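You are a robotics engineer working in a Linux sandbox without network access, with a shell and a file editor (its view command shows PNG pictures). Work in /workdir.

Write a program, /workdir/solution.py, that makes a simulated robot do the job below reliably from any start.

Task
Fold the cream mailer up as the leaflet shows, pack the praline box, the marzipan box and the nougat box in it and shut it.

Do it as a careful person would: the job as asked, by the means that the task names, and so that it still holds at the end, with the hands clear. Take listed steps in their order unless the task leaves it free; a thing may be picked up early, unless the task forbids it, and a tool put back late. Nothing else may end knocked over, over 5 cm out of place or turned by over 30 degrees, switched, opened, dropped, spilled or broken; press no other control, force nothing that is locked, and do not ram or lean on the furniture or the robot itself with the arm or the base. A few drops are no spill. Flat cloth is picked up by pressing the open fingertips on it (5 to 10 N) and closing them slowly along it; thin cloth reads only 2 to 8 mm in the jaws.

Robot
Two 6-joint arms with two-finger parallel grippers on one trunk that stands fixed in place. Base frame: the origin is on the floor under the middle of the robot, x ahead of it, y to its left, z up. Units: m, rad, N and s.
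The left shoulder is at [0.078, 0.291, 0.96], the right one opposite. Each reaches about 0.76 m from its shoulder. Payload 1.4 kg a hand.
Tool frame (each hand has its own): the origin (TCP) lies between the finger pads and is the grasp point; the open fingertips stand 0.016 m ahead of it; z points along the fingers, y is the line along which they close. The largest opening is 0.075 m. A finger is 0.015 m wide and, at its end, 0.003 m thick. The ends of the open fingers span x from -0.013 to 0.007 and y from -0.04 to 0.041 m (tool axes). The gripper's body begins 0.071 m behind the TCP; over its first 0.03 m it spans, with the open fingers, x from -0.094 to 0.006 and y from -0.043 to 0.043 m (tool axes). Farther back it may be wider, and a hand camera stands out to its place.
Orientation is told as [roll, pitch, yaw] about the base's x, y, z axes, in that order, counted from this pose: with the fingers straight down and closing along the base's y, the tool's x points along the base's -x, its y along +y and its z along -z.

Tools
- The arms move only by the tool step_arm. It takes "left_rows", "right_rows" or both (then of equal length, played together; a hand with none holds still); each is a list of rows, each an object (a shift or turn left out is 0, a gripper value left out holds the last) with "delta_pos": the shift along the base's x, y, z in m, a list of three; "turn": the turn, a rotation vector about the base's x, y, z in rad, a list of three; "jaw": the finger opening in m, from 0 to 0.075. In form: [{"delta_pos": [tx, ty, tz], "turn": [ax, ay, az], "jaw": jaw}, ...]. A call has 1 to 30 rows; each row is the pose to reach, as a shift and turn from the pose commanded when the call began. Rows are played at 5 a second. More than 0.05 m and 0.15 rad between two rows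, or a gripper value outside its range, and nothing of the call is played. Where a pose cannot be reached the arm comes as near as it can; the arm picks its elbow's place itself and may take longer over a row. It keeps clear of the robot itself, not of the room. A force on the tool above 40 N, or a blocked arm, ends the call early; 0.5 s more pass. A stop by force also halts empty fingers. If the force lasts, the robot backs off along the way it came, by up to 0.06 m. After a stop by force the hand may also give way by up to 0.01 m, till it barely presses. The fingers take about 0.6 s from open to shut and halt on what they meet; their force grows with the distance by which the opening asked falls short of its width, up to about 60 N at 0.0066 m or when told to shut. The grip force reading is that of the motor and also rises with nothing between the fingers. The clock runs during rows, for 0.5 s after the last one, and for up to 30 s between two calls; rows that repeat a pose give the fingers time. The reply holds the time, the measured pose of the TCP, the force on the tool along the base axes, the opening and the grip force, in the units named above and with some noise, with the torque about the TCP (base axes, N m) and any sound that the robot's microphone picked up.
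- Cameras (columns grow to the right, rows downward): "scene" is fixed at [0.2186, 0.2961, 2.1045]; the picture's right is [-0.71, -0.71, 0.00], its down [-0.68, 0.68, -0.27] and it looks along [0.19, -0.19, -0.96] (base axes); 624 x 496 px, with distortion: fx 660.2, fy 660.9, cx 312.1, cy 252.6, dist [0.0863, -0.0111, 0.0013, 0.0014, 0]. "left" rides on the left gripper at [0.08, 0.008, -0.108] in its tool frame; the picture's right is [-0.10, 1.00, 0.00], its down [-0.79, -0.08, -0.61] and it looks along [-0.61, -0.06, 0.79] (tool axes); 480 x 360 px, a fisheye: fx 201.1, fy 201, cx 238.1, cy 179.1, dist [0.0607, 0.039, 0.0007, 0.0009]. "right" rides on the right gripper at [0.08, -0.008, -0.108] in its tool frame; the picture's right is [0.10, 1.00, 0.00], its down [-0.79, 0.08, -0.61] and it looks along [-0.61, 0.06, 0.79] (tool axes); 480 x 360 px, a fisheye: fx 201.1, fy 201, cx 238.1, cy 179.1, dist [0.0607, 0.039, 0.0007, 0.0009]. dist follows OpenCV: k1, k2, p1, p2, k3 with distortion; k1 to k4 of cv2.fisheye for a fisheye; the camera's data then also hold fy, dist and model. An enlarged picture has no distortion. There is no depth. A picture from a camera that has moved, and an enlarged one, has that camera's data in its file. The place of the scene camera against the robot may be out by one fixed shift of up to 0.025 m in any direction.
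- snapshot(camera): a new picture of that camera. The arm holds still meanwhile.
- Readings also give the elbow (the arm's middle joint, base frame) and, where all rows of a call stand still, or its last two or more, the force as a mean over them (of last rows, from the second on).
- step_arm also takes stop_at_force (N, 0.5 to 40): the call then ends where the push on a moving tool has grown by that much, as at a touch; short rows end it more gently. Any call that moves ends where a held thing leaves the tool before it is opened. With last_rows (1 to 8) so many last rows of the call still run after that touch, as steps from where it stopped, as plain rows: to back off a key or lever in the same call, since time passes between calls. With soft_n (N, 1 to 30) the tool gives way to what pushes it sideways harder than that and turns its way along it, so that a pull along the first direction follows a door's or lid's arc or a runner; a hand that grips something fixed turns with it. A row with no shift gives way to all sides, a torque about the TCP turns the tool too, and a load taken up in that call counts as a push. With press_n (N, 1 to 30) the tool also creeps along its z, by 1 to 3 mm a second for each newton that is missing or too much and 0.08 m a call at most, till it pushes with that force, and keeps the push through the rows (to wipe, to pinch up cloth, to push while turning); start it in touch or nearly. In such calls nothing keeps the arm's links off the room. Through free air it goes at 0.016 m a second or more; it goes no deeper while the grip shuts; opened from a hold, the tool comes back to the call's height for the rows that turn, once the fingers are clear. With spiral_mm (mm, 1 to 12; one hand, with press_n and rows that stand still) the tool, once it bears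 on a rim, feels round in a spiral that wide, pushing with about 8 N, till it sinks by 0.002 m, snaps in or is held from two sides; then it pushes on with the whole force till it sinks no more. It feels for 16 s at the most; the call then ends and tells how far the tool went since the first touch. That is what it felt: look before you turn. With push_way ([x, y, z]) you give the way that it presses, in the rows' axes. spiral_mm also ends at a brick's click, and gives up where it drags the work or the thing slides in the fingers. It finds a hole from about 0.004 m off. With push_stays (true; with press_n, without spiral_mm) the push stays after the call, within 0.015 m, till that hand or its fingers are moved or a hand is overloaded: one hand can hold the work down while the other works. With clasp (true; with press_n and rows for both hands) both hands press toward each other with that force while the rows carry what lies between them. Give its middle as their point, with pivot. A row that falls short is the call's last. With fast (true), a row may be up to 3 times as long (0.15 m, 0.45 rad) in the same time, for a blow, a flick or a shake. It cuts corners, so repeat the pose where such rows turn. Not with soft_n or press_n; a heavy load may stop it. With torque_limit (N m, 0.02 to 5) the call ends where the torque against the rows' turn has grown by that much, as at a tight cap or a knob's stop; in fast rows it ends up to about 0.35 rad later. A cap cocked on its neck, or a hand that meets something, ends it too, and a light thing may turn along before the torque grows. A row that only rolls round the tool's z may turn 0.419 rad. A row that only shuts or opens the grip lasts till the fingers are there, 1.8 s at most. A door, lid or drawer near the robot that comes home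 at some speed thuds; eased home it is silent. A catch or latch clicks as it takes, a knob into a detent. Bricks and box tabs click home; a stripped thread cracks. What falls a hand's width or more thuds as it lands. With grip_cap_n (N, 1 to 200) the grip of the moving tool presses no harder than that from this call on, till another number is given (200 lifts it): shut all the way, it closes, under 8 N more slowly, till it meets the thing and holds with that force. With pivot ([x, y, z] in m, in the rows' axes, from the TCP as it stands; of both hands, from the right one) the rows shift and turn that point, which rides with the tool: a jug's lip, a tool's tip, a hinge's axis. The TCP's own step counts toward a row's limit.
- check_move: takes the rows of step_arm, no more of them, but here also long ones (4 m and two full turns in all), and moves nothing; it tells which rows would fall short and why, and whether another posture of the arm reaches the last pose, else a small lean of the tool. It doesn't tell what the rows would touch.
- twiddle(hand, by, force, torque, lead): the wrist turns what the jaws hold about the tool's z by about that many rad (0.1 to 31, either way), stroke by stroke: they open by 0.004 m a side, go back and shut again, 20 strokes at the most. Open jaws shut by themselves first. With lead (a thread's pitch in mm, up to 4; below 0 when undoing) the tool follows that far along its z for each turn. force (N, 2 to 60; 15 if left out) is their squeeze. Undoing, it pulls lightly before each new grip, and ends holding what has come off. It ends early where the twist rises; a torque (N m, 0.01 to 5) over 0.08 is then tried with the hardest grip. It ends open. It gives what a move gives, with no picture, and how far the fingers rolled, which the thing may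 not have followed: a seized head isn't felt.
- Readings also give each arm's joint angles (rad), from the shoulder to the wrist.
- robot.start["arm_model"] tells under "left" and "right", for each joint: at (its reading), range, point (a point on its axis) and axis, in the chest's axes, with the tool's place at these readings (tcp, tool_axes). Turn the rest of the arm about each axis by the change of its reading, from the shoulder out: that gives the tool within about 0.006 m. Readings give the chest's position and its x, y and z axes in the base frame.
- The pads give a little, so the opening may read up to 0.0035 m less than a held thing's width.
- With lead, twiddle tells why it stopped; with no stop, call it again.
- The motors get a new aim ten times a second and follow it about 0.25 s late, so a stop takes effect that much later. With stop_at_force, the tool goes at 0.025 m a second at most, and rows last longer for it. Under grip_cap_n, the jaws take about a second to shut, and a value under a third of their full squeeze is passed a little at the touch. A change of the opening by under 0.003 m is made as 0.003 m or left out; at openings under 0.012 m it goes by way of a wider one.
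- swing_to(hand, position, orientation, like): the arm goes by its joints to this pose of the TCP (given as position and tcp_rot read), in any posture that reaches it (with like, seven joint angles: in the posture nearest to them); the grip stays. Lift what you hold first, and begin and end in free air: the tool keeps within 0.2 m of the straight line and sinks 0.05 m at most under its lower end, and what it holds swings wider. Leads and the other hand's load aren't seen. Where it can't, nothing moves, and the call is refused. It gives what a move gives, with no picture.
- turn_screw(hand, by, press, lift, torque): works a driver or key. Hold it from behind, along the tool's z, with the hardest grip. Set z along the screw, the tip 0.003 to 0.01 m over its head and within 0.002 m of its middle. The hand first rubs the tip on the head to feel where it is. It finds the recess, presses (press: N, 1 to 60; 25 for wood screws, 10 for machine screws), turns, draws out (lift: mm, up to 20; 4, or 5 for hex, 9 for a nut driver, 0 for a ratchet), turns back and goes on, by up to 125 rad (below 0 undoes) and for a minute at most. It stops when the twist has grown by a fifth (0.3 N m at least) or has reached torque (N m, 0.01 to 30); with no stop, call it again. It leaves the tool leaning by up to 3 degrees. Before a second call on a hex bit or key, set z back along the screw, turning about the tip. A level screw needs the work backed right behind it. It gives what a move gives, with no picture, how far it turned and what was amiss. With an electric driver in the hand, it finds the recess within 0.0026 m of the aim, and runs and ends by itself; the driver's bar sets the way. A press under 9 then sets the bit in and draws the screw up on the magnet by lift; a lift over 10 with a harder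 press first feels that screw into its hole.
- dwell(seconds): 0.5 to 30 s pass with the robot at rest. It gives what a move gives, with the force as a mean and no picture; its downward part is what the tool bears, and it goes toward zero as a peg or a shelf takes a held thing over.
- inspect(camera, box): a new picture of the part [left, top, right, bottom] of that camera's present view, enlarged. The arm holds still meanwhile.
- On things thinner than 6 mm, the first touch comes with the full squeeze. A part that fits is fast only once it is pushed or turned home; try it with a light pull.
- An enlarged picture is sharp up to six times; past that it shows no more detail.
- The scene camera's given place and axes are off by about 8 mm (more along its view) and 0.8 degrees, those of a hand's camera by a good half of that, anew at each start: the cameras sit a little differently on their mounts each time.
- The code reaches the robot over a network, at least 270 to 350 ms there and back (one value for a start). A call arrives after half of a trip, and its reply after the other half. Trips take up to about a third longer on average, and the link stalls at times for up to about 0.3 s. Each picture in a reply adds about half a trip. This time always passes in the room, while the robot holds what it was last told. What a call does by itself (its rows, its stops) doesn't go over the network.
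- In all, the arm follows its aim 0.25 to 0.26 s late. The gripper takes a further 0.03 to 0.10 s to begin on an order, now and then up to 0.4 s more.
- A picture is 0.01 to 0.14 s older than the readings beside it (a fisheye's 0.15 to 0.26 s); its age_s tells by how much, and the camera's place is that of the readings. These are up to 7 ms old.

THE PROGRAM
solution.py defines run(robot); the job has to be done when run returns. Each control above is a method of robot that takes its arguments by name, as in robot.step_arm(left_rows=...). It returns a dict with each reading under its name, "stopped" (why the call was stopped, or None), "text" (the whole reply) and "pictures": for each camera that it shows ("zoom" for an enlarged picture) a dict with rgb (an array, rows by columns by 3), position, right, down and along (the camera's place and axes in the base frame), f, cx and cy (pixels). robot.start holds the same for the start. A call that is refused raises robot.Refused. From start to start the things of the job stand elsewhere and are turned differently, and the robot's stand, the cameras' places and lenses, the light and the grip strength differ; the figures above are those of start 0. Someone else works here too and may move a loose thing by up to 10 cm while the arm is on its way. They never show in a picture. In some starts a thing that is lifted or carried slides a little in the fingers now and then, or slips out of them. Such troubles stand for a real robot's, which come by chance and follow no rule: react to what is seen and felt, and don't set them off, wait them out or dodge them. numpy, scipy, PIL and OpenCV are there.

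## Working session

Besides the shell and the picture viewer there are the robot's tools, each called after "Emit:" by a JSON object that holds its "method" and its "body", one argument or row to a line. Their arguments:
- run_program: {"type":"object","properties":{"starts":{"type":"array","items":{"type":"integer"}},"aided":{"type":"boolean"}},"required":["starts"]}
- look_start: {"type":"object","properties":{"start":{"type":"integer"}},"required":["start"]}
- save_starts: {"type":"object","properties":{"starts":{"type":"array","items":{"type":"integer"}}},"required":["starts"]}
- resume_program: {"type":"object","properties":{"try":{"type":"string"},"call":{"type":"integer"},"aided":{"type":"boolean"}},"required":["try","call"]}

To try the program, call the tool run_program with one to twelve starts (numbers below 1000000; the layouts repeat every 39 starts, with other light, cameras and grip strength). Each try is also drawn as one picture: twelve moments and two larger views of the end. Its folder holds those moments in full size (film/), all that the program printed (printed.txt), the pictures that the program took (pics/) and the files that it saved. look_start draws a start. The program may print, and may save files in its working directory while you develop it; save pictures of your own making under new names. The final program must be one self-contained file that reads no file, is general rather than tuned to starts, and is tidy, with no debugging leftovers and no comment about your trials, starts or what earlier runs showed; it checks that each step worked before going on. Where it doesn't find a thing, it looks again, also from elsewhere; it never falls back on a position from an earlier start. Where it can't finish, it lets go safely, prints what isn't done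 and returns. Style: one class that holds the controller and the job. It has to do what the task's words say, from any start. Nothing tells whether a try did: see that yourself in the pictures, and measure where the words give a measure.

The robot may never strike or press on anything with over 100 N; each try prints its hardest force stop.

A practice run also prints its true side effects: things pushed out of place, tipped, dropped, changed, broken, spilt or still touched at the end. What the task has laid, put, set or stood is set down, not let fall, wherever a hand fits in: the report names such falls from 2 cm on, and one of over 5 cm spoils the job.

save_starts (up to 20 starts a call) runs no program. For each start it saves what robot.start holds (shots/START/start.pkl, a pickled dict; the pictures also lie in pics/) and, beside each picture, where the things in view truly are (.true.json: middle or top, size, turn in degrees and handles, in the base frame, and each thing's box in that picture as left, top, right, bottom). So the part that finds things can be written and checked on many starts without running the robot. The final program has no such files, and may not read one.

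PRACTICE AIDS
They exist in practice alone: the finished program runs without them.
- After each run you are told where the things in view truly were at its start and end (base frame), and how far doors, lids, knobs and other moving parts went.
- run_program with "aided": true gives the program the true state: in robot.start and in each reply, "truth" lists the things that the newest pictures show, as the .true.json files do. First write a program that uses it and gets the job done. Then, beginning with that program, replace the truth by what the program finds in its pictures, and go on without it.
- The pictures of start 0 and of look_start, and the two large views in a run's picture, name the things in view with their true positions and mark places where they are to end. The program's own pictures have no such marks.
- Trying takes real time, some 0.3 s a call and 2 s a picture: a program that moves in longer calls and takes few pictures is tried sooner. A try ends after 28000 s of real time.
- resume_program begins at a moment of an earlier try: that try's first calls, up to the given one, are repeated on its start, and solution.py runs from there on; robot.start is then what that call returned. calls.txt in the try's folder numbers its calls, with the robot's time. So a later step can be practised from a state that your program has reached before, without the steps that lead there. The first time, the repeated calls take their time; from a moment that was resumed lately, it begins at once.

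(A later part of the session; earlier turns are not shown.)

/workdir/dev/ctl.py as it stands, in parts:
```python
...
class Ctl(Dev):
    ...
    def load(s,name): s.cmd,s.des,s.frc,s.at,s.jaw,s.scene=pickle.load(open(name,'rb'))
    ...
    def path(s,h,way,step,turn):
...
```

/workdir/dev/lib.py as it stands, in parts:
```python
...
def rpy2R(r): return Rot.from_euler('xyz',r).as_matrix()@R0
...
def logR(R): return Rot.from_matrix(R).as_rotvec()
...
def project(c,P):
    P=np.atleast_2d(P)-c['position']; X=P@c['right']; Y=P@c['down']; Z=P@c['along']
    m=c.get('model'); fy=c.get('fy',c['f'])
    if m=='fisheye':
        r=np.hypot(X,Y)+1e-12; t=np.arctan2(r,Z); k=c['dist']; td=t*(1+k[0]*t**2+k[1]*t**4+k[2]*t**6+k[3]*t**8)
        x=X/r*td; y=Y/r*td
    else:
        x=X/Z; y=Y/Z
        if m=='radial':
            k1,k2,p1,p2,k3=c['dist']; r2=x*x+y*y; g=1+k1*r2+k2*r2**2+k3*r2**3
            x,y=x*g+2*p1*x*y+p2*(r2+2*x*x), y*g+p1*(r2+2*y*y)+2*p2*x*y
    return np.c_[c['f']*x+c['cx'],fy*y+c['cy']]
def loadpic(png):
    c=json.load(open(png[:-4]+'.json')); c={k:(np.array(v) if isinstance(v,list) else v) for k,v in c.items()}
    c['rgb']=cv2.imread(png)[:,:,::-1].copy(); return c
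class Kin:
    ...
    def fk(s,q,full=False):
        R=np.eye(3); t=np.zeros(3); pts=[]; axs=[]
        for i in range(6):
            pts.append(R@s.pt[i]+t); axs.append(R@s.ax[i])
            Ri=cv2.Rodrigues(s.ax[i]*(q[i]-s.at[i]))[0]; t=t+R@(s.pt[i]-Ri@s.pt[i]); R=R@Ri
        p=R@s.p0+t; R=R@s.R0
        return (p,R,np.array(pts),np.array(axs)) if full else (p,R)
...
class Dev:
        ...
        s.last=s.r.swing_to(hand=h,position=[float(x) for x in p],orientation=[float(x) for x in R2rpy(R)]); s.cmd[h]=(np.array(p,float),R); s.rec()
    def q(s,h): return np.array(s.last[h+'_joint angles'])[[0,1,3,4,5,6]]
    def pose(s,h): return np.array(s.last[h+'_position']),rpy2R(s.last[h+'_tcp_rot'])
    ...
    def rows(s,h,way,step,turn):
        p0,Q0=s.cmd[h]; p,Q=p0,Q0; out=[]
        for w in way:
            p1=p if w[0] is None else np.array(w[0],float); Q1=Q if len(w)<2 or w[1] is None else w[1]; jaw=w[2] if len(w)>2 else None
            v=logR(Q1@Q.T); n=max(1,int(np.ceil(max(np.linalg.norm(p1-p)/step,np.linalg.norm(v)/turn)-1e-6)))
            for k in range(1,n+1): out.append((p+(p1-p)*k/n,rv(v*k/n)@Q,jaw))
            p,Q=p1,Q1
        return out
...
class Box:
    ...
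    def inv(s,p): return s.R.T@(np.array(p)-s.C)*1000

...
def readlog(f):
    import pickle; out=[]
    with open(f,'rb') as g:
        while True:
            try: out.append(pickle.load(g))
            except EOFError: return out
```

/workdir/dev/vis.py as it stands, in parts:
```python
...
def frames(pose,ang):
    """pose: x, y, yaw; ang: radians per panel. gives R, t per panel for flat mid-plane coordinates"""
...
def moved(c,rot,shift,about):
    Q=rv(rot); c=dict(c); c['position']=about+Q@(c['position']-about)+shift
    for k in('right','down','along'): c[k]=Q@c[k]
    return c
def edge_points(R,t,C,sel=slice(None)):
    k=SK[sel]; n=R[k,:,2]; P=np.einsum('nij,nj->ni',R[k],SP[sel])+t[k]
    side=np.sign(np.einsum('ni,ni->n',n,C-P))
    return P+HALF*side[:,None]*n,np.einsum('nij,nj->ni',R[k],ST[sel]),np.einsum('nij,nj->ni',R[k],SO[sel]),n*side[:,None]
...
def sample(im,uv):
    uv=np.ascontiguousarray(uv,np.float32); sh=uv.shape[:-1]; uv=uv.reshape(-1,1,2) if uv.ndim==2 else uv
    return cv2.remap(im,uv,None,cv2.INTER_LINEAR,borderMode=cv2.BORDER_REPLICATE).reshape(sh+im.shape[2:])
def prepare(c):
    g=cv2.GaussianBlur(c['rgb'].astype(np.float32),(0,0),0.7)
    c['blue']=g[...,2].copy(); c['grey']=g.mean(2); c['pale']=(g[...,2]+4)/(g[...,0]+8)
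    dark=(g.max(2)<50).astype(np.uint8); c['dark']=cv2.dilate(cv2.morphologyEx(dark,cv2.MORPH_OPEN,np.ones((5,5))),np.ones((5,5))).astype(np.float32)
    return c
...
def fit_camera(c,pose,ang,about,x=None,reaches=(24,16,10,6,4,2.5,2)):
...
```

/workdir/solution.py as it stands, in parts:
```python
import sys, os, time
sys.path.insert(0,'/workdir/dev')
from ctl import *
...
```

View /tmp/m.png

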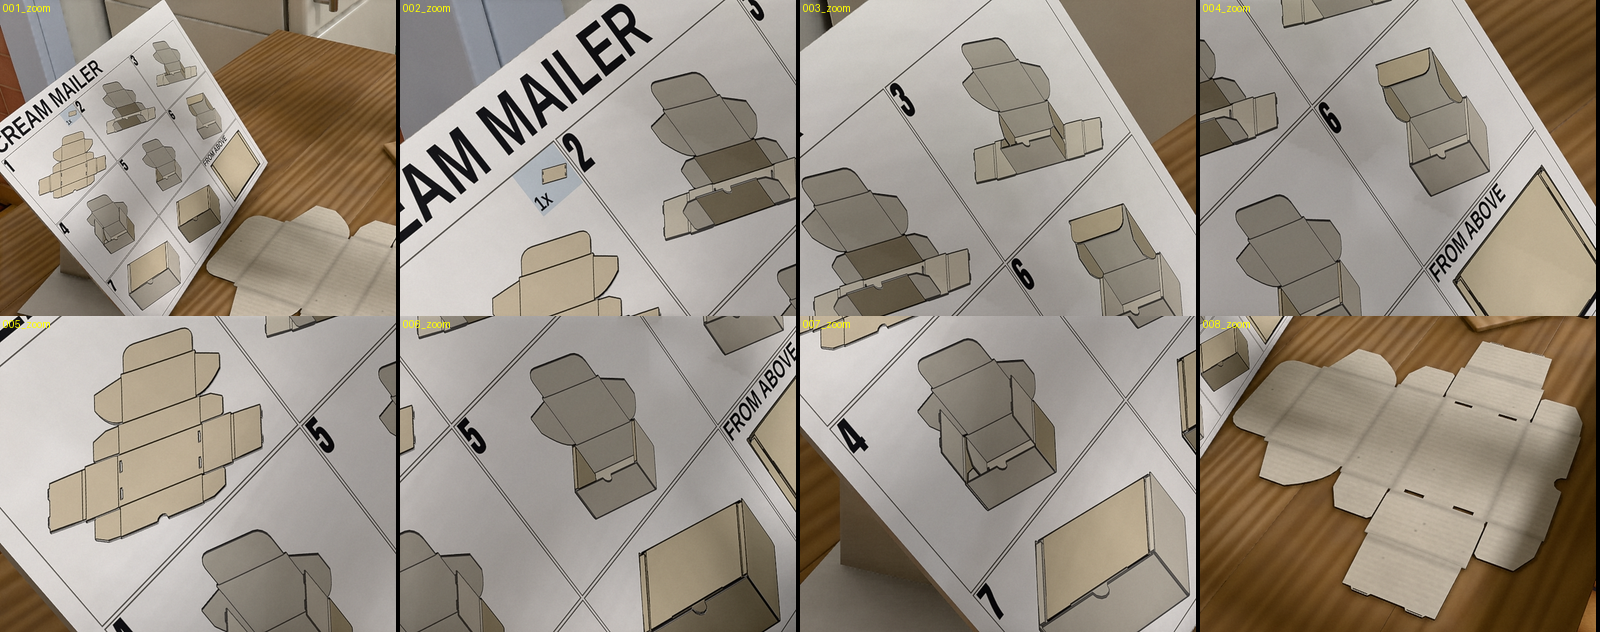

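View /workdir/runs/012_start4/film.png

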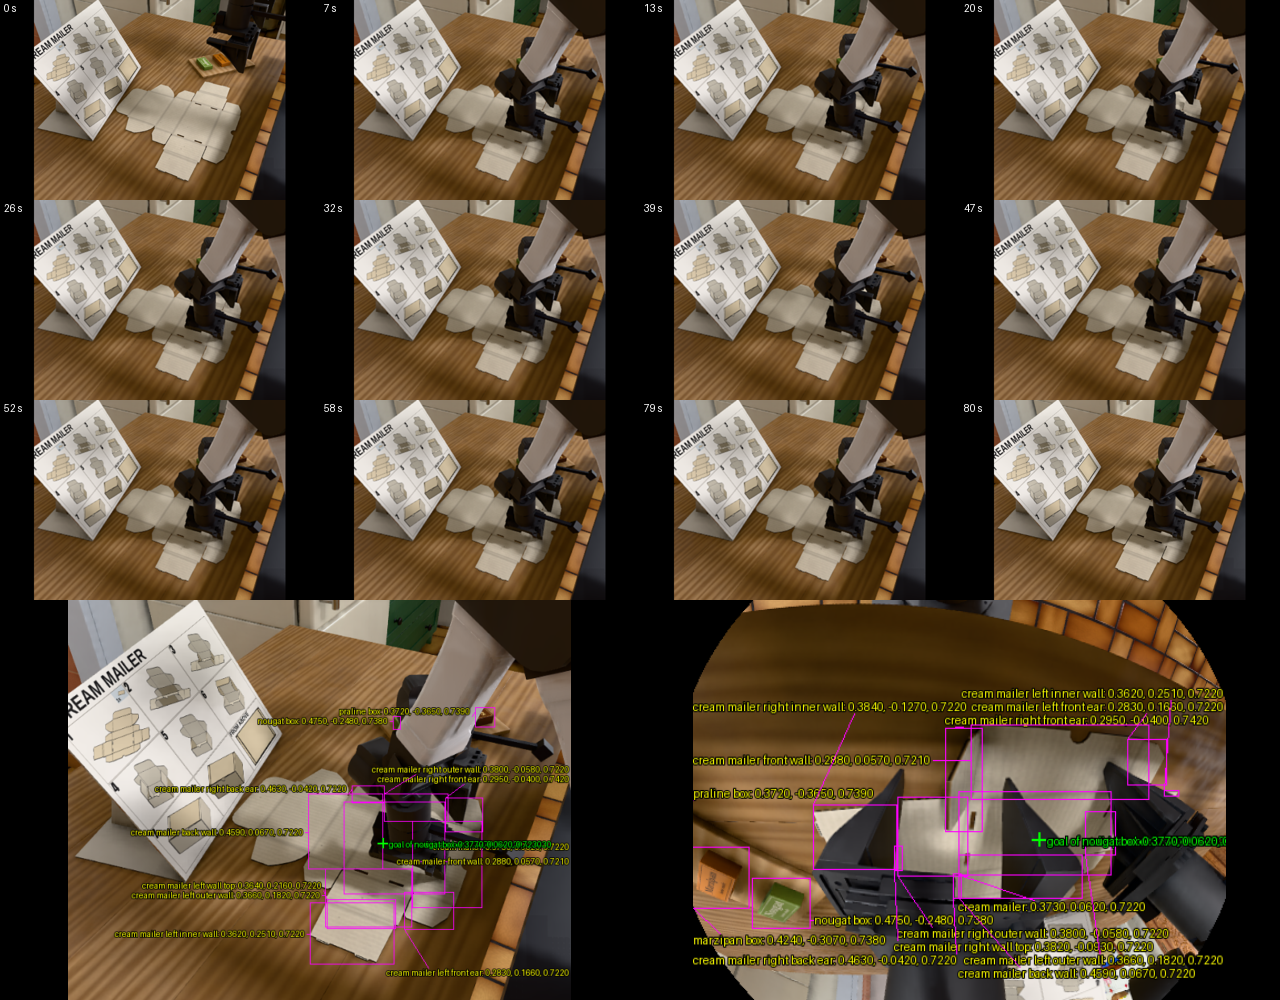

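```bash
cd /workdir && cat > dev/layouts.py <<'E'
import sys; sys.path.insert(0,'/workdir/dev')
from lib import *
import glob, pickle
names={}
L={}
for s in range(39):
    T={}
    for f in glob.glob(f'/workdir/shots/{s}/pics/*.true.json'):
        d=json.load(open(f))
        for t in (d if isinstance(d,list) else d.get('things',d)): T[t['name']]=t; names[t['name']]=names.get(t['name'],0)+1
    L[s]=T
pickle.dump(L,open('/workdir/dev/layouts.pkl','wb'))
print(names)
tiles=[]
for s in range(39):
    c=loadpic(f'/workdir/shots/{s}/pics/000_scene.png')
    xs=np.linspace(1.0,0.05,190); ys=np.linspace(0.7,-0.6,260)
    X,Y=np.meshgrid(xs,ys,indexing='ij'); P=np.c_[X.ravel(),Y.ravel(),np.full(X.size,0.72)]
    u=project(c,P).astype(np.float32); u[(P-c['position'])@c['along']<0.3*np.linalg.norm(P-c['position'],axis=1)]=-9
    im=cv2.remap(cv2.GaussianBlur(c['rgb'],(0,0),0.8),u.reshape(190,260,2),None,cv2.INTER_LINEAR)
    for x in (0.2,0.4,0.6,0.8):
        for y in (-0.4,-0.2,0,0.2,0.4): cv2.circle(im,(int((0.7-y)*200),int((1-x)*200)),1,(0,255,255),-1)
    cv2.putText(im,str(s),(3,14),0,0.5,(255,255,0),1); tiles.append(im)
tiles.append(tiles[0]*0)
cv2.imwrite('/tmp/lay1.png',np.vstack([np.hstack(tiles[i:i+5]) for i in range(0,20,5)])[:,:,::-1])
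cv2.imwrite('/tmp/lay2.png',np.vstack([np.hstack(tiles[i:i+5]) for i in range(20,40,5)])[:,:,::-1])
E
python3 dev/layouts.py
```

```text
{'cream mailer': 117, 'praline box': 117, 'cream mailer inside': 117, 'marzipan box': 117, 'nougat box': 117, 'cream mailer right front ear': 102, 'cream mailer front wall': 117, 'cream mailer right outer wall': 102, 'cream mailer right wall top': 90, 'cream mailer right inner wall': 54, 'cream mailer left front ear': 102, 'cream mailer right back ear': 81, 'cream mailer left outer wall': 111, 'cream mailer back wall': 117, 'cream mailer left wall top': 99, 'treats board': 66, 'cream mailer left back ear': 81, 'cream mailer left inner wall': 75, 'cream mailer right lid wing': 21, 'cream mailer lid': 33, 'cream mailer left lid wing': 30, 'cream mailer tuck flap': 6}
```

View /tmp/lay1.png

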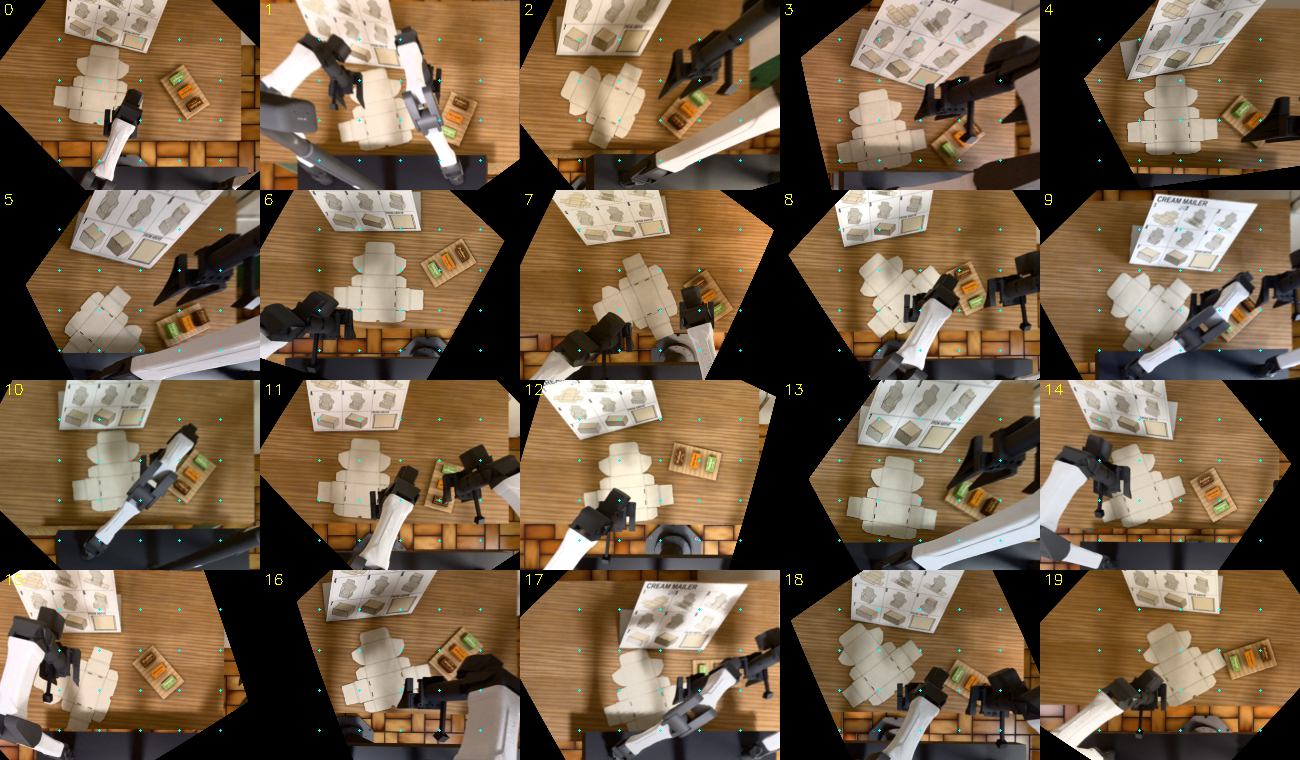

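View /tmp/lay2.png

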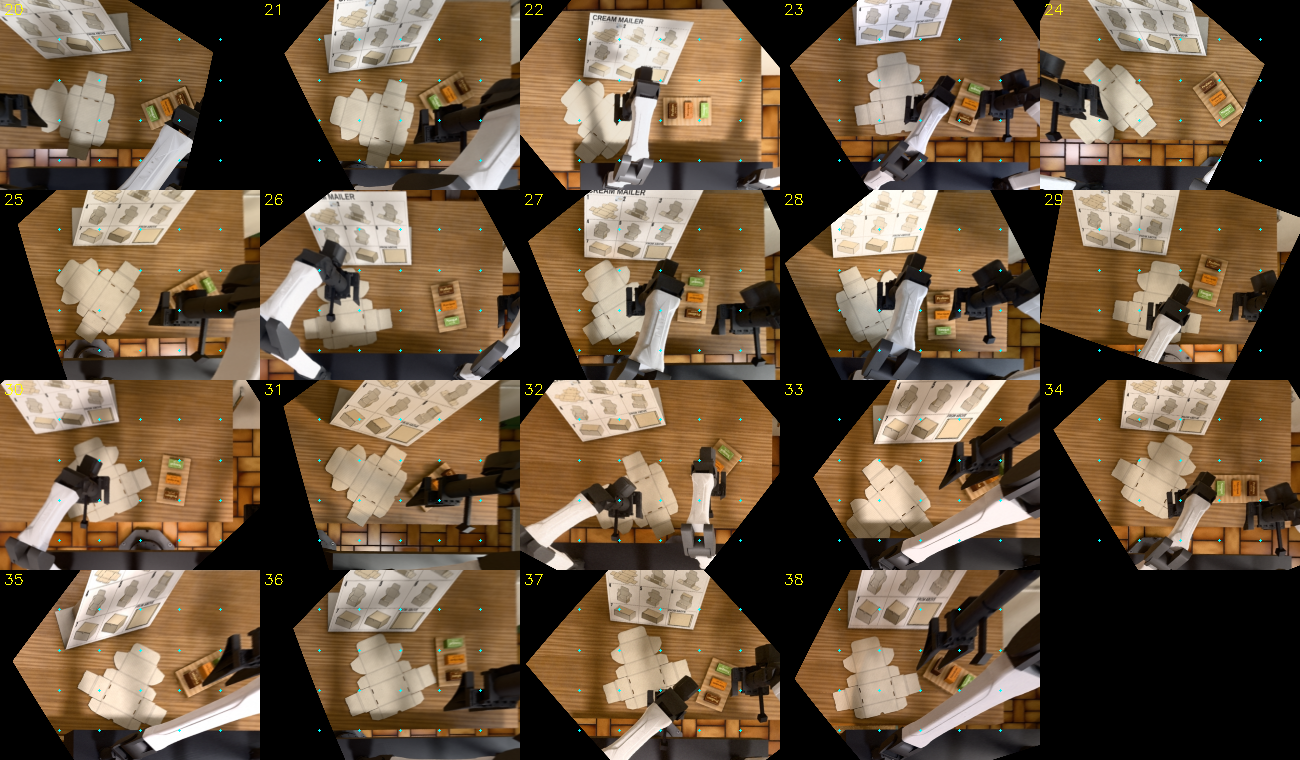

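```bash
cd /workdir
cat > /tmp/a.py <<'E'
import sys; sys.path.insert(0,'/workdir/dev')
from lib import *
import glob
fs=sorted(glob.glob('/workdir/runs/014_start4/pics/*_left.png'))
ims=[]
for f in (fs[1],fs[2],fs[5],'/workdir/shots/7/pics/000_left.png'):
    im=cv2.imread(f)[130:360,130:370]; im=(255*(im/255.)**0.6).astype(np.uint8); ims.append(cv2.resize(im,None,fx=2.6,fy=2.6,interpolation=cv2.INTER_CUBIC))
cv2.imwrite('/tmp/m.png',np.vstack([np.hstack(ims[:2]),np.hstack(ims[2:])]))
import pickle
for s in (0,4,7):
    st=pickle.load(open(f'/workdir/shots/{s}/start.pkl','rb'))
    for h in('left','right'):
        c=st['pictures'][h]; p=np.array(st[h+'_position']); R=rpy2R(st[h+'_tcp_rot'])
        print(s,h,R.T@(np.array(c['position'])-p),R.T@c['along'],R.T@c['right'],c['f'],c['cx'],c['cy'])
print(st['arm_model']['left'])
E
python3 /tmp/a.py
```

```text
0 left [ 0.0792  0.0079 -0.108 ] [-0.6081 -0.0597  0.7916] [-0.0981  0.9952 -0.0003] 201.1 238.1 179.1
0 right [ 0.0806 -0.008  -0.1083] [-0.6089  0.0597  0.791 ] [ 0.0975  0.9952 -0.0001] 201.1 238.1 179.1
4 left [ 0.0797  0.0072 -0.1083] [-0.6093 -0.0595  0.7908] [-0.0981  0.9951 -0.0007] 201.1 238.1 179.1
4 right [ 0.0804 -0.0073 -0.1085] [-0.6098  0.0583  0.7904] [0.0956 0.9954 0.0002] 201.1 238.1 179.1
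7 left [ 0.0799  0.0076 -0.108 ] [-0.6086 -0.0581  0.7914] [-0.0974  0.9952 -0.0019] 201.1 238.1 179.1
7 right [ 0.0798 -0.0072 -0.1082] [-0.6088  0.061   0.791 ] [ 0.0981  0.9952 -0.0013] 201.1 238.1 179.1
{'at': [0.73845, 0.22951, 0.0, 1.52978, 1.37776, 1.57237, 0.73269], 'range': [[-2.58309, 3.01942], [-1.53589, 2.05949], [0.0, 0.0], [0.03491, 3.05433], [-1.53589, 1.53589], [0.03491, 3.10669], [-2.05949, 2.05949]], 'point': [[0.06, 0.3, -0.0409], [0.0748, 0.2865, 0.0], [0.0748, 0.2865, 0.0], [0.1192, 0.2461, 0.2571], [0.3055, 0.0765, 0.2701], [0.3349, 0.0497, 0.1963], [0.3059, 0.0762, 0.1608]], 'axis': [[0.0, 0.0, -1.0], [0.6732, 0.7395, 0.0], [0.0, 0.0, 0.0], [0.6732, 0.7395, 0.0], [0.6732, 0.7395, 0.0], [0.7395, -0.6732, 0.0047], [-0.0046, 0.0019, 1.0]], 'slides': [False, False, False, False, False, False, False], 'tcp': [0.2625, 0.0762, 0.0296], 'tool_axes': [[-1.0, 0.0057, -0.0046], [0.0057, 1.0, -0.0019], [0.0046, -0.0019, -1.0]]}
```

View /tmp/m.png

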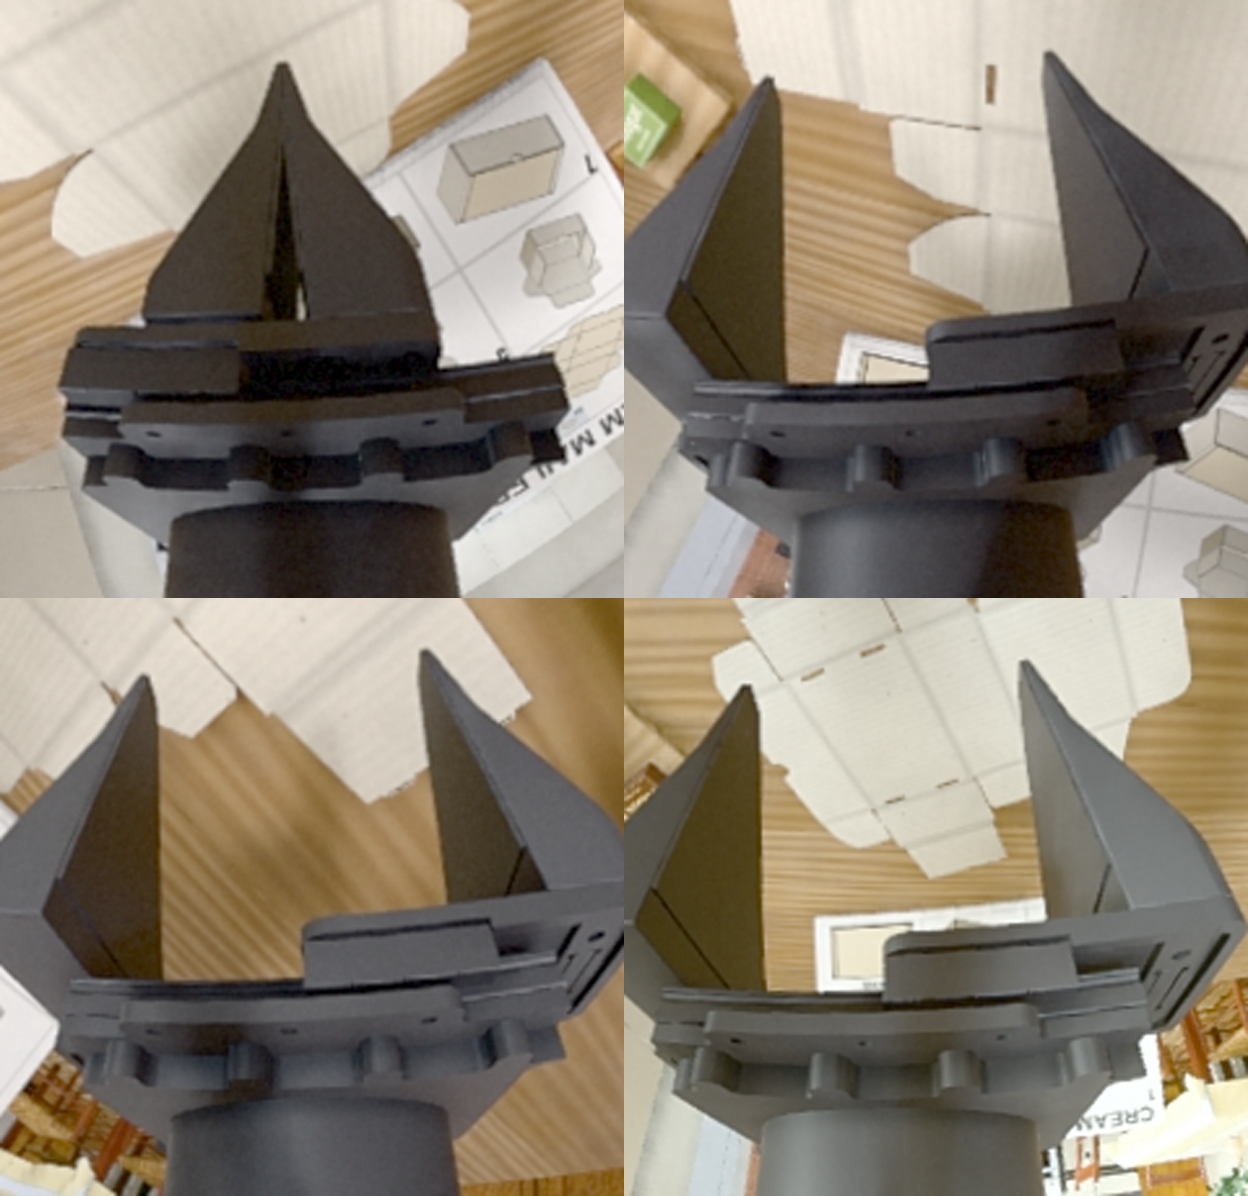

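```bash
cd /workdir && cat > /tmp/a.py <<'E'
import sys; sys.path.insert(0,'/workdir/dev')
from lib import *
from vis import sample, moved
import glob, pickle
# nominal mount
M={}
for h in('left','right'):
    A=[]
    for s in range(39):
        st=pickle.load(open(f'/workdir/shots/{s}/start.pkl','rb')); c=st['pictures'][h]; p=np.array(st[h+'_position']); R=rpy2R(st[h+'_tcp_rot'])
        A.append(np.r_[R.T@(np.array(c['position'])-p),R.T@c['right'],R.T@c['down'],R.T@c['along'],c['f'],c['fy'],c['cx'],c['cy'],c['dist'],st[h+'_width']])
    A=np.array(A); print(h,A.mean(0),A.std(0)); M[h]=A.mean(0)
def cam(h,c):
    m=M[h]; return dict(c,position=m[:3],right=m[3:6],down=m[6:9],along=m[9:12])
def ray(c,u):
    x=(u[:,0]-c['cx'])/c['f']; y=(u[:,1]-c['cy'])/c['fy']; td=np.hypot(x,y); t=td.copy(); k=c['dist']
    for _ in range(10): t=td/(1+k[0]*t**2+k[1]*t**4+k[2]*t**6+k[3]*t**8)
    return (np.sin(t)*x/td)[:,None]*c['right']+(np.sin(t)*y/td)[:,None]*c['down']+np.cos(t)[:,None]*c['along']
import matplotlib; matplotlib.use('Agg'); import matplotlib.pyplot as plt
fig,ax=plt.subplots(1,3,figsize=(14,7))
for run in('014_start4','014_start23'):
  for h in M:
    fs=sorted(glob.glob(f'/workdir/runs/{run}/pics/*_{h}.png'))[1:]; cs=[loadpic(f) for i,f in enumerate(fs) if i%3]
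    G=np.sort([c['rgb'].mean(2) for c in cs],0)[-2]; c=cam(h,cs[0])
    cont=max(cv2.findContours((cv2.resize(G,None,fx=4,fy=4,interpolation=cv2.INTER_CUBIC)<110).astype(np.uint8)[500:1100,400:1520],cv2.RETR_LIST,cv2.CHAIN_APPROX_NONE)[0],key=len)
    for ct in cv2.findContours((cv2.resize(G,None,fx=4,fy=4,interpolation=cv2.INTER_CUBIC)<110).astype(np.uint8)[500:1100,400:1520],cv2.RETR_LIST,cv2.CHAIN_APPROX_NONE)[0]:
        u=(ct[:,0]+[400,500]+.5)/4-.5; d=ray(c,u); P=c['position']+d*((0.0065-c['position'][0])/d[:,0])[:,None]
        ax[0].plot(P[:,1]*1000,P[:,2]*1000,lw=.6); ax[1].plot(u[:,0],-u[:,1],lw=.6)
ax[0].axis([-70,70,-50,30]); ax[0].grid(); ax[2].imshow(G,cmap='gray')
plt.tight_layout(); plt.savefig('/tmp/m.png',dpi=90)
pickle.dump(M,open('/tmp/mount.pkl','wb'))
E
python3 /tmp/a.py
```

```text
left [  0.0797   0.0078  -0.108   -0.0976   0.9952  -0.0002  -0.7869  -0.0773  -0.6122  -0.6093  -0.0597   0.7907 201.1    201.     238.1    179.1      0.0607
   0.039    0.0007   0.0009   0.075 ] [0.0004 0.0003 0.0003 0.0011 0.0001 0.001  0.0007 0.0012 0.0008 0.0008 0.001  0.0006 0.     0.     0.     0.     0.     0.     0.     0.     0.0001]
right [  0.08    -0.0079  -0.1085   0.0974   0.9953  -0.      -0.787    0.077   -0.6121  -0.6092   0.0596   0.7908 201.1    201.     238.1    179.1      0.0607
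   0.039    0.0007   0.0009   0.075 ] [0.0005 0.0005 0.0002 0.0011 0.0001 0.0009 0.0006 0.0011 0.0008 0.0008 0.0009 0.0006 0.     0.     0.     0.     0.     0.     0.     0.     0.0001]Traceback (most recent call last):
  File "/tmp/a.py", line 19, in <module>
    import matplotlib; matplotlib.use('Agg'); import matplotlib.pyplot as plt
    ^^^^^^^^^^^^^^^^^
ModuleNotFoundError: No module named 'matplotlib'
```

View /tmp/m.png

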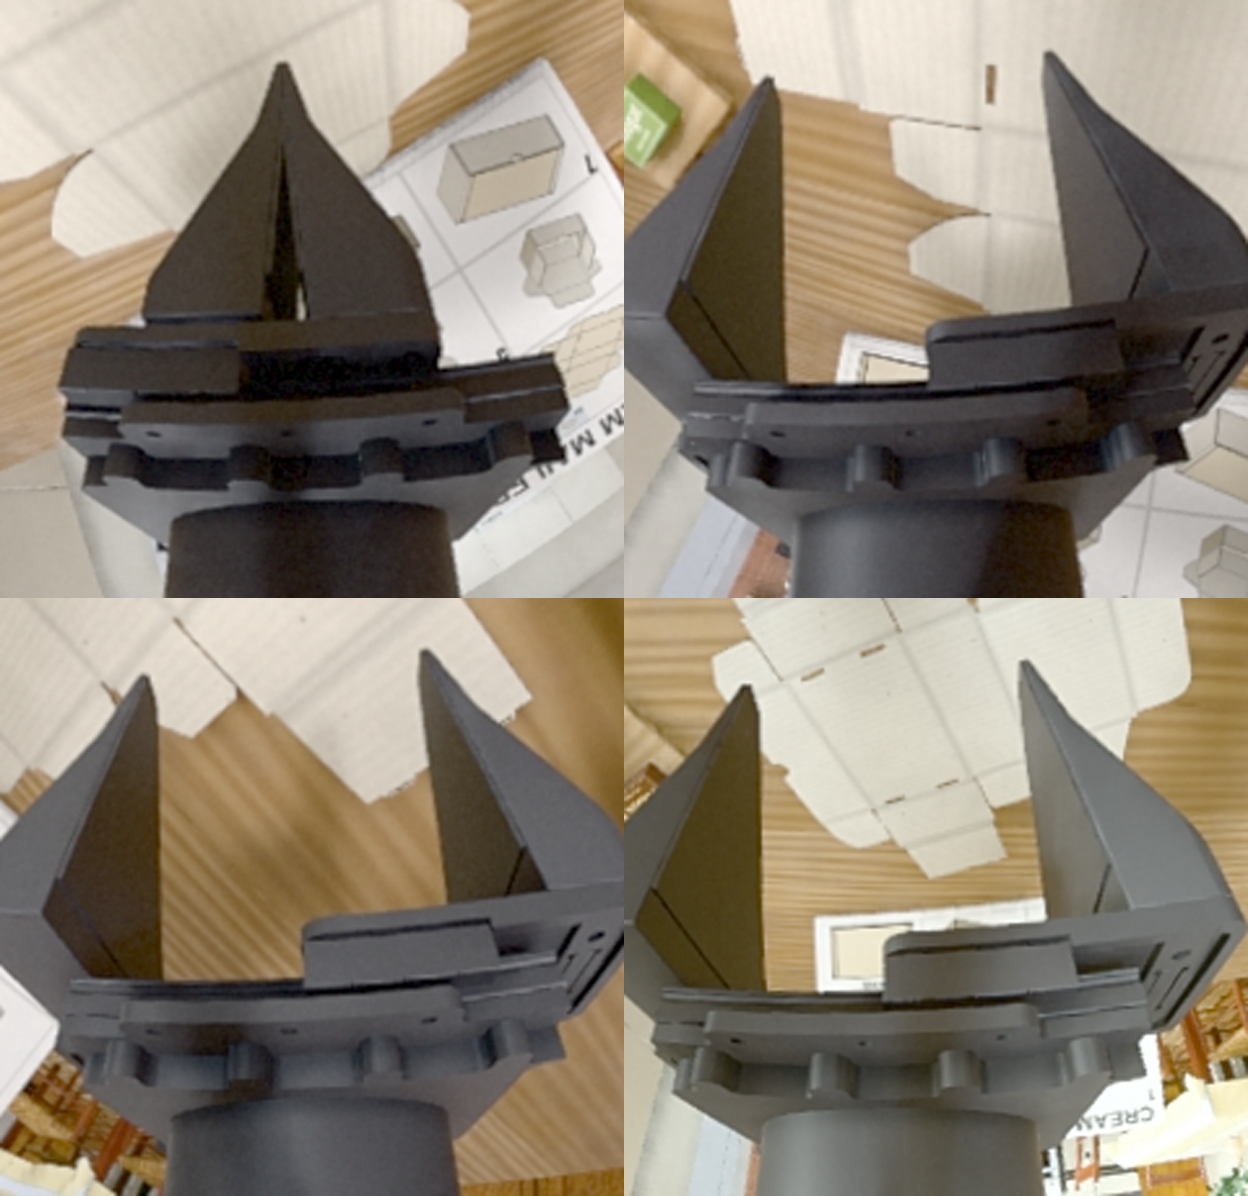

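```bash
cd /workdir && cat > dev/plot.py <<'E'
import numpy as np, cv2
COL=[(200,0,0),(0,0,220),(0,150,0),(0,140,220),(180,0,180),(150,150,0),(0,0,0),(120,120,120)]
class Plot:
    def __init__(s,x0,x1,y0,y1,w=600,h=None,gx=10,gy=None,title=''):
        h=h or int(w*(y1-y0)/(x1-x0)); s.b=(x0,x1,y0,y1,w,h); s.im=np.full((h,w,3),255,np.uint8); gy=gy or gx
        for x in np.arange(np.ceil(x0/gx)*gx,x1,gx): s.line([(x,y0),(x,y1)],(225,225,225)); cv2.putText(s.im,f'{x:g}',(int(s.px([(x,0)])[0,0]/16)-8,h-3),0,0.33,(0,0,0))
        for y in np.arange(np.ceil(y0/gy)*gy,y1,gy): s.line([(x0,y),(x1,y)],(225,225,225)); cv2.putText(s.im,f'{y:g}',(1,int(s.px([(0,y)])[0,1]/16)+3),0,0.33,(0,0,0))
        cv2.putText(s.im,title,(30,14),0,0.5,(0,0,0))
    def px(s,P):
        x0,x1,y0,y1,w,h=s.b; P=np.array(P,float); return np.int32(np.clip(np.c_[(P[:,0]-x0)/(x1-x0)*w,(y1-P[:,1])/(y1-y0)*h],-1e4,1e4)*16)
    def line(s,P,c=0,closed=False,t=1): cv2.polylines(s.im,[s.px(P)],closed,COL[c%8] if isinstance(c,int) else c,t,cv2.LINE_AA,4)
    def dots(s,P,c=0,r=2):
        for p in s.px(P): cv2.circle(s.im,tuple(p),int(r*16),COL[c%8],-1,cv2.LINE_AA,4)
def save(plots,cols=2,f='/tmp/m.png'):
    ims=[p.im for p in plots]; H=max(i.shape[0] for i in ims); W=max(i.shape[1] for i in ims)
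    ims=[cv2.copyMakeBorder(i,0,H-i.shape[0]+2,0,W-i.shape[1]+2,0) for i in ims]
    while len(ims)%cols: ims.append(ims[0]*0)
    cv2.imwrite(f,np.vstack([np.hstack(ims[i:i+cols]) for i in range(0,len(ims),cols)]))
E
python3 - <<'E'
s=open('/tmp/a.py').read()
s=s.replace("import matplotlib; matplotlib.use('Agg'); import matplotlib.pyplot as plt\nfig,ax=plt.subplots(1,3,figsize=(14,7))","from plot import *\npl=Plot(-70,70,-50,30,1100); k=-1")
s=s.replace("    G=np.sort","    k+=1; G=np.sort").replace("ax[0].plot(P[:,1]*1000,P[:,2]*1000,lw=.6); ax[1].plot(u[:,0],-u[:,1],lw=.6)","pl.line(P[:,1:]*1000,k)")
s=s[:s.index("ax[0].axis")]+"save([pl],1)\npickle.dump(M,open('/tmp/mount.pkl','wb'))\n"
s=s.replace("print(h,A.mean(0),A.std(0));","")
open('/tmp/a.py','w').write(s)
E
python3 /tmp/a.py
```

```text
(no output)
```

View /tmp/m.png

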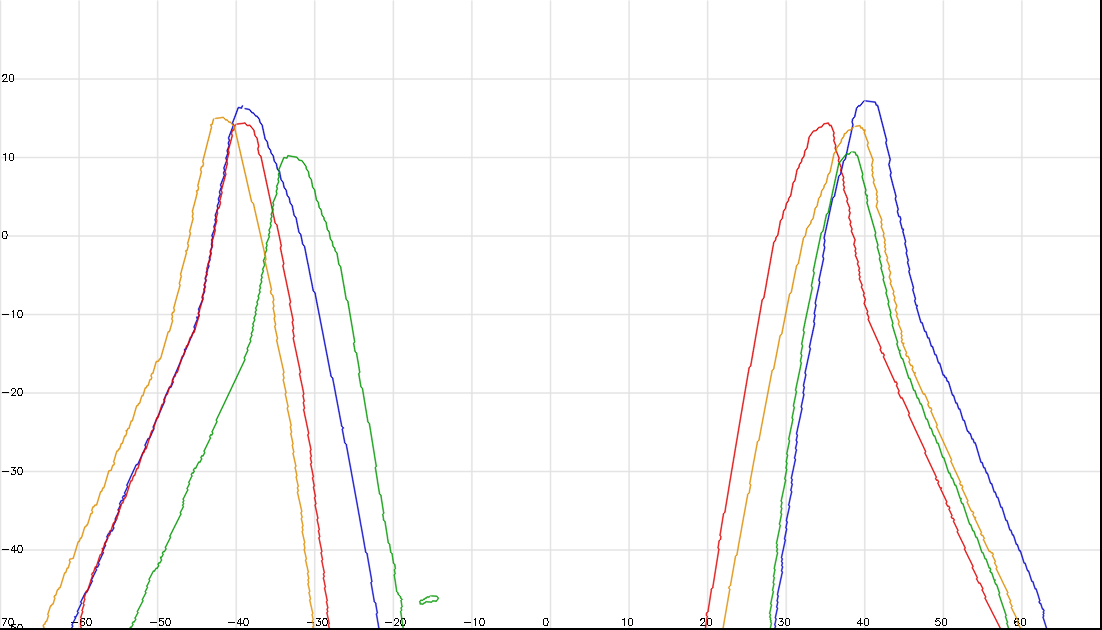

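```bash
cd /workdir && cat > /tmp/a.py <<'E'
import sys; sys.path.insert(0,'/workdir/dev')
from lib import *
from vis import sample, moved
import glob, pickle
from scipy.optimize import least_squares
M=pickle.load(open('/tmp/mount.pkl','rb'))
def cam(h,c):
    m=M[h]; return dict(c,position=m[:3],right=m[3:6],down=m[6:9],along=m[9:12])
D=[]
for run in('014_start4','014_start23'):
  for h in M:
    fs=sorted(glob.glob(f'/workdir/runs/{run}/pics/*_{h}.png'))[1:]; cs=[loadpic(f) for i,f in enumerate(fs) if i%3]
    c=cam(h,cs[0]); c['g']=cv2.GaussianBlur(np.mean([k['rgb'].max(2) for k in cs],0).astype(np.float32),(0,0),0.6); D.append(c)
for s in range(39):
    for h in M:
        c=cam(h,loadpic(f'/workdir/shots/{s}/pics/000_{h}.png')); c['g']=cv2.GaussianBlur(c['rgb'].max(2).astype(np.float32),(0,0),0.6); D.append(c)
def shape(a):
    P=[];N=[]
    for s in(1,-1):
        for z in np.arange(13,-41,-2.): P.append((6.5,s*(37.5+np.interp(z,[-40,-11,16],a[:3])),z)); N.append((0,s,.3))
        for z in np.arange(13,-21,-1.5): P.append((np.interp(z,[-21,0,16],a[3:6]),s*37.5,z)); N.append((0,-s,0))
        for y in (0.7,1.0,1.3,1.6): P.append((6.5,s*(37.5+y),a[6])); N.append((0,0,1))
    return np.array(P)/1000,np.array(N)/1000
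a=np.array([19.,6.5,2.5,-39,-20,-7,16]); X=np.zeros((len(D),6)); A=np.array([0.08,0,-0.108])
def match(c,x,a,reach):
    P,N=shape(a); cc=moved(c,x[:3],x[3:],A); u=project(cc,P); n=project(cc,P+N)-u; n/=np.linalg.norm(n,axis=1)[:,None]
    r=np.arange(-reach-1,reach+1.1,0.25); b=sample(c['g'],u[:,None]+r[:,None]*n[:,None]); g=b[:,8:]-b[:,:-8]; r=r[4:-4]
    j=np.argmax(g/(b[:,:-8]+20)**.5*np.exp(-.5*(r/(reach+1))**2),1); ok=g[np.arange(len(j)),j]>20
    return ok,u+r[j,None]*n,n
def res(c,x,a,m): return np.einsum('ni,ni->n',project(moved(c,x[:3],x[3:],A),shape(a)[0])-m[1],m[2])*m[0]
pr=1/np.r_[[0.006]*3,[0.003]*3]
for it,reach in enumerate((12,10,6,4,3,2,2,2,2)):
    Ms=[match(c,x,a,reach) for c,x in zip(D,X)]; sc=max(reach/4,0.4)
    for _ in range(3):
        H=np.zeros((7,7)); g=np.zeros(7); S=[]
        for k,(c,m) in enumerate(zip(D,Ms)):
            x=X[k]; r=res(c,x,a,m); J=np.array([(res(c,x+1e-5*e,a,m)-r)/1e-5 for e in np.eye(6)]).T; Ja=np.array([(res(c,x,a+1e-2*e,m)-r)/1e-2 for e in np.eye(7)]).T
            w=1/(1+(r/sc)**2)**2/sc**2/6; Hi=np.linalg.inv(J.T@(w[:,None]*J)+np.diag(pr**2)); B=J.T@(w[:,None]*Ja); gi=J.T@(w*r)+pr**2*x
            H+=Ja.T@(w[:,None]*Ja)-B.T@Hi@B; g+=Ja.T@(w*r)-B.T@Hi@gi; S.append((Hi,B,gi))
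        da=-np.linalg.solve(H+1e-2*np.eye(7),g)*(it>1); a+=da
        for k,(Hi,B,gi) in enumerate(S): X[k]-=Hi@(gi+B@da)
    R=np.array([np.median(np.abs(res(c,x,a,m)[m[0]])) for c,x,m in zip(D,X,Ms)])
    print(reach,a,np.median(R),R[:4])
print(X.mean(0)*1000,X.std(0)*1000); print(X[:4]*1000); print(X[4+8:4+10]*1000); print(X[4+46:4+48]*1000)
print('sd',np.sqrt(np.diag(S[0][0]))*1000)
E
python3 /tmp/a.py
```

```text
12 [ 19.    6.5   2.5 -39.  -20.   -7.   16. ] 1.5716771987450238 [0.5509 0.5119 1.8421 1.7651]
10 [ 19.    6.5   2.5 -39.  -20.   -7.   16. ] 0.6727758766818948 [0.5262 0.3892 0.7182 1.373 ]
6 [ 19.1662   6.9512   2.1981 -31.4548 -17.9273  -4.1098  14.5594] 0.35023386515274524 [0.1846 0.3154 0.3085 0.4092]
4 [ 18.7906   6.6973   1.9521 -31.4358 -18.2881  -4.2578  14.5133] 0.24725952610361124 [0.171  0.2242 0.2336 0.2344]
3 [ 18.7072   6.6474   1.9312 -31.4817 -18.1727  -4.3358  14.5704] 0.21946260733081474 [0.1685 0.1721 0.1538 0.2097]
2 [ 18.6561   6.6191   1.9251 -31.5592 -18.1606  -4.6175  14.5691] 0.2116488785846506 [0.2    0.2082 0.1741 0.1903]
2 [ 18.6204   6.5952   1.9146 -31.5825 -18.1528  -4.6213  14.4902] 0.22063903501460103 [0.2148 0.1846 0.2333 0.2259]
2 [ 18.6052   6.5747   1.8991 -31.5575 -18.1421  -4.6087  14.5035] 0.2260293568040403 [0.182  0.2127 0.2367 0.2287]
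2 [ 18.6032   6.5792   1.9    -31.5666 -18.1474  -4.5576  14.5003] 0.2333847667239875 [0.1763 0.2322 0.2459 0.2201]
[-0.2979 -0.017  -0.1725 -0.1458 -0.2633  0.115 ] [1.8807 1.0489 1.263  2.8561 2.4206 2.5188]
[[-2.6006 -0.2359  2.1833 -2.1347 -1.1816  1.1926]
 [-1.4274 -0.2263 -2.2025  2.8555  1.5147 -4.4656]
 [-0.1399  1.2058 -0.1155  5.8061 -2.2992 -4.9038]
 [ 2.4076  0.3138 -2.6062 -3.4151  2.1354  4.8258]]
[[-2.1911  0.2487  2.4709 -2.1851 -1.1437  1.3522]
 [-1.6408 -0.5793 -2.0088  2.7267  1.4448 -4.1519]]
[[-0.3568  1.3763  0.3378  5.6419 -2.342  -4.7438]
 [ 2.0357  0.5039 -2.5644 -3.3534  2.0696  4.6751]]
sd [4.4632 5.4439 4.6597 0.5757 0.7294 0.683 ]
```

```bash
cd /workdir
cat > /tmp/b.py <<'E'
import sys; sys.path.insert(0,'/workdir/dev')
from lib import *
from vis import *
import glob, pickle
M=pickle.load(open('/tmp/mount.pkl','rb'))
MX={(4,'left'):[-2.6,-0.24,2.18,-2.13,-1.18,1.19],(4,'right'):[-1.43,-0.23,-2.2,2.86,1.51,-4.47],(23,'left'):[-0.14,1.2,-0.12,5.8,-2.3,-4.9],(23,'right'):[2.4,0.31,-2.6,-3.42,2.14,4.83]}
out={}
for s,pose in((4,(0.3732,0.062,np.radians(-86.72))),(23,(0.426,0.114,np.radians(-80.3)))):
    log=[l for l in readlog(f'/workdir/runs/014_start{s}/log.pkl') if 'snap' in l[0]]
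    st=pickle.load(open(f'/workdir/shots/{s}/start.pkl','rb'))
    for h in M:
        fs=sorted(glob.glob(f'/workdir/runs/014_start{s}/pics/*_{h}.png'))[1:]; L=[l for l in log if l[0]['snap']==h]; print(len(fs),len(L))
        K=Kin(st['arm_model'][h]); rows=[]; mm=[]; dd=[]
        for f,l in zip(fs,L):
            c=prepare(loadpic(f)); p=np.array(l[0][h+'_position']); R=rpy2R(l[0][h+'_tcp_rot']); qr=np.array(l[0][h+'_joint angles'])[K.idx]
            mm.append(np.r_[R.T@(c['position']-p),R.T@c['right'],R.T@c['along']]); pk,Rk=K.fk(qr); dd.append(np.r_[pk-p,logR(Rk@R.T)])
            x,i,r,n=fit_camera(c,pose,np.zeros(len(NAMES)),c['position']); ct=moved(c,x[:3],x[3:],c['position'])
            Rt,tt=frames(pose,np.zeros(len(NAMES))); P=edge_points(Rt,tt,ct['position'],i)[0]
            rows.append(dict(read=(c['position'],np.c_[c['right'],c['down'],c['along']]),true=(ct['position'],np.c_[ct['right'],ct['down'],ct['along']]),q=qr,n=(np.abs(r)<1).sum(),med=np.median(np.abs(r)),cmd=l[1][h]))
        print(s,h,'mount',np.mean(mm,0),np.std(mm,0)[:3],'fk-read',np.mean(dd,0),np.std(dd,0)); print([r['n'] for r in rows])
        out[s,h]=dict(rows=rows,model=st['arm_model'][h],mount=np.array(MX[s,h])/1000,nom=np.mean(mm,0))
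pickle.dump(out,open('/workdir/dev/cal.pkl','wb'))
E
python3 /tmp/b.py
```

```text
22 22
4 left mount [ 0.0798  0.0075 -0.1079 -0.0983  0.9951  0.0001 -0.6094 -0.0603  0.7906] [0.0004 0.0002 0.0002] fk-read [-0.     -0.     -0.0004  0.0002 -0.0003 -0.0005] [0.0003 0.0002 0.0003 0.001  0.0009 0.0008]
[np.int64(365), np.int64(484), np.int64(440), np.int64(435), np.int64(441), np.int64(546), np.int64(362), np.int64(504), np.int64(342), np.int64(459), np.int64(311), np.int64(372), np.int64(483), np.int64(391), np.int64(475), np.int64(489), np.int64(470), np.int64(412), np.int64(451), np.int64(546), np.int64(344), np.int64(471)]
22 22
4 right mount [ 0.0801 -0.0073 -0.1087  0.0969  0.9953  0.0001 -0.6095  0.0593  0.7906] [0.0005 0.0003 0.0002] fk-read [ 0.0001  0.0002 -0.0003  0.0002 -0.0003  0.0001] [0.0003 0.0003 0.0002 0.0009 0.0009 0.0009]
[np.int64(542), np.int64(484), np.int64(556), np.int64(510), np.int64(394), np.int64(384), np.int64(354), np.int64(454), np.int64(535), np.int64(316), np.int64(476), np.int64(462), np.int64(386), np.int64(445), np.int64(470), np.int64(539), np.int64(421), np.int64(413), np.int64(482), np.int64(504), np.int64(464), np.int64(430)]
22 22
23 left mount [ 0.0795  0.008  -0.108  -0.0973  0.9952  0.0005 -0.609  -0.06    0.7909] [0.0002 0.0002 0.0002] fk-read [ 0.     -0.     -0.0002 -0.0003 -0.0003 -0.0004] [0.0003 0.0002 0.0003 0.0009 0.0012 0.0011]
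[np.int64(380), np.int64(468), np.int64(458), np.int64(488), np.int64(517), np.int64(505), np.int64(527), np.int64(519), np.int64(438), np.int64(412), np.int64(351), np.int64(483), np.int64(456), np.int64(355), np.int64(436), np.int64(484), np.int64(557), np.int64(353), np.int64(375), np.int64(521), np.int64(453), np.int64(470)]
22 22
23 right mount [ 0.0797 -0.0083 -0.1089  0.0976  0.9952  0.0007 -0.6093  0.0592  0.7907] [0.0004 0.0003 0.0002] fk-read [-0.0001  0.0001 -0.0003  0.0001 -0.0001  0.0002] [0.0003 0.0002 0.0003 0.001  0.0011 0.0009]
[np.int64(582), np.int64(412), np.int64(438), np.int64(578), np.int64(466), np.int64(569), np.int64(470), np.int64(357), np.int64(556), np.int64(313), np.int64(321), np.int64(403), np.int64(578), np.int64(599), np.int64(520), np.int64(499), np.int64(611), np.int64(559), np.int64(432), np.int64(535), np.int64(350), np.int64(498)]
```

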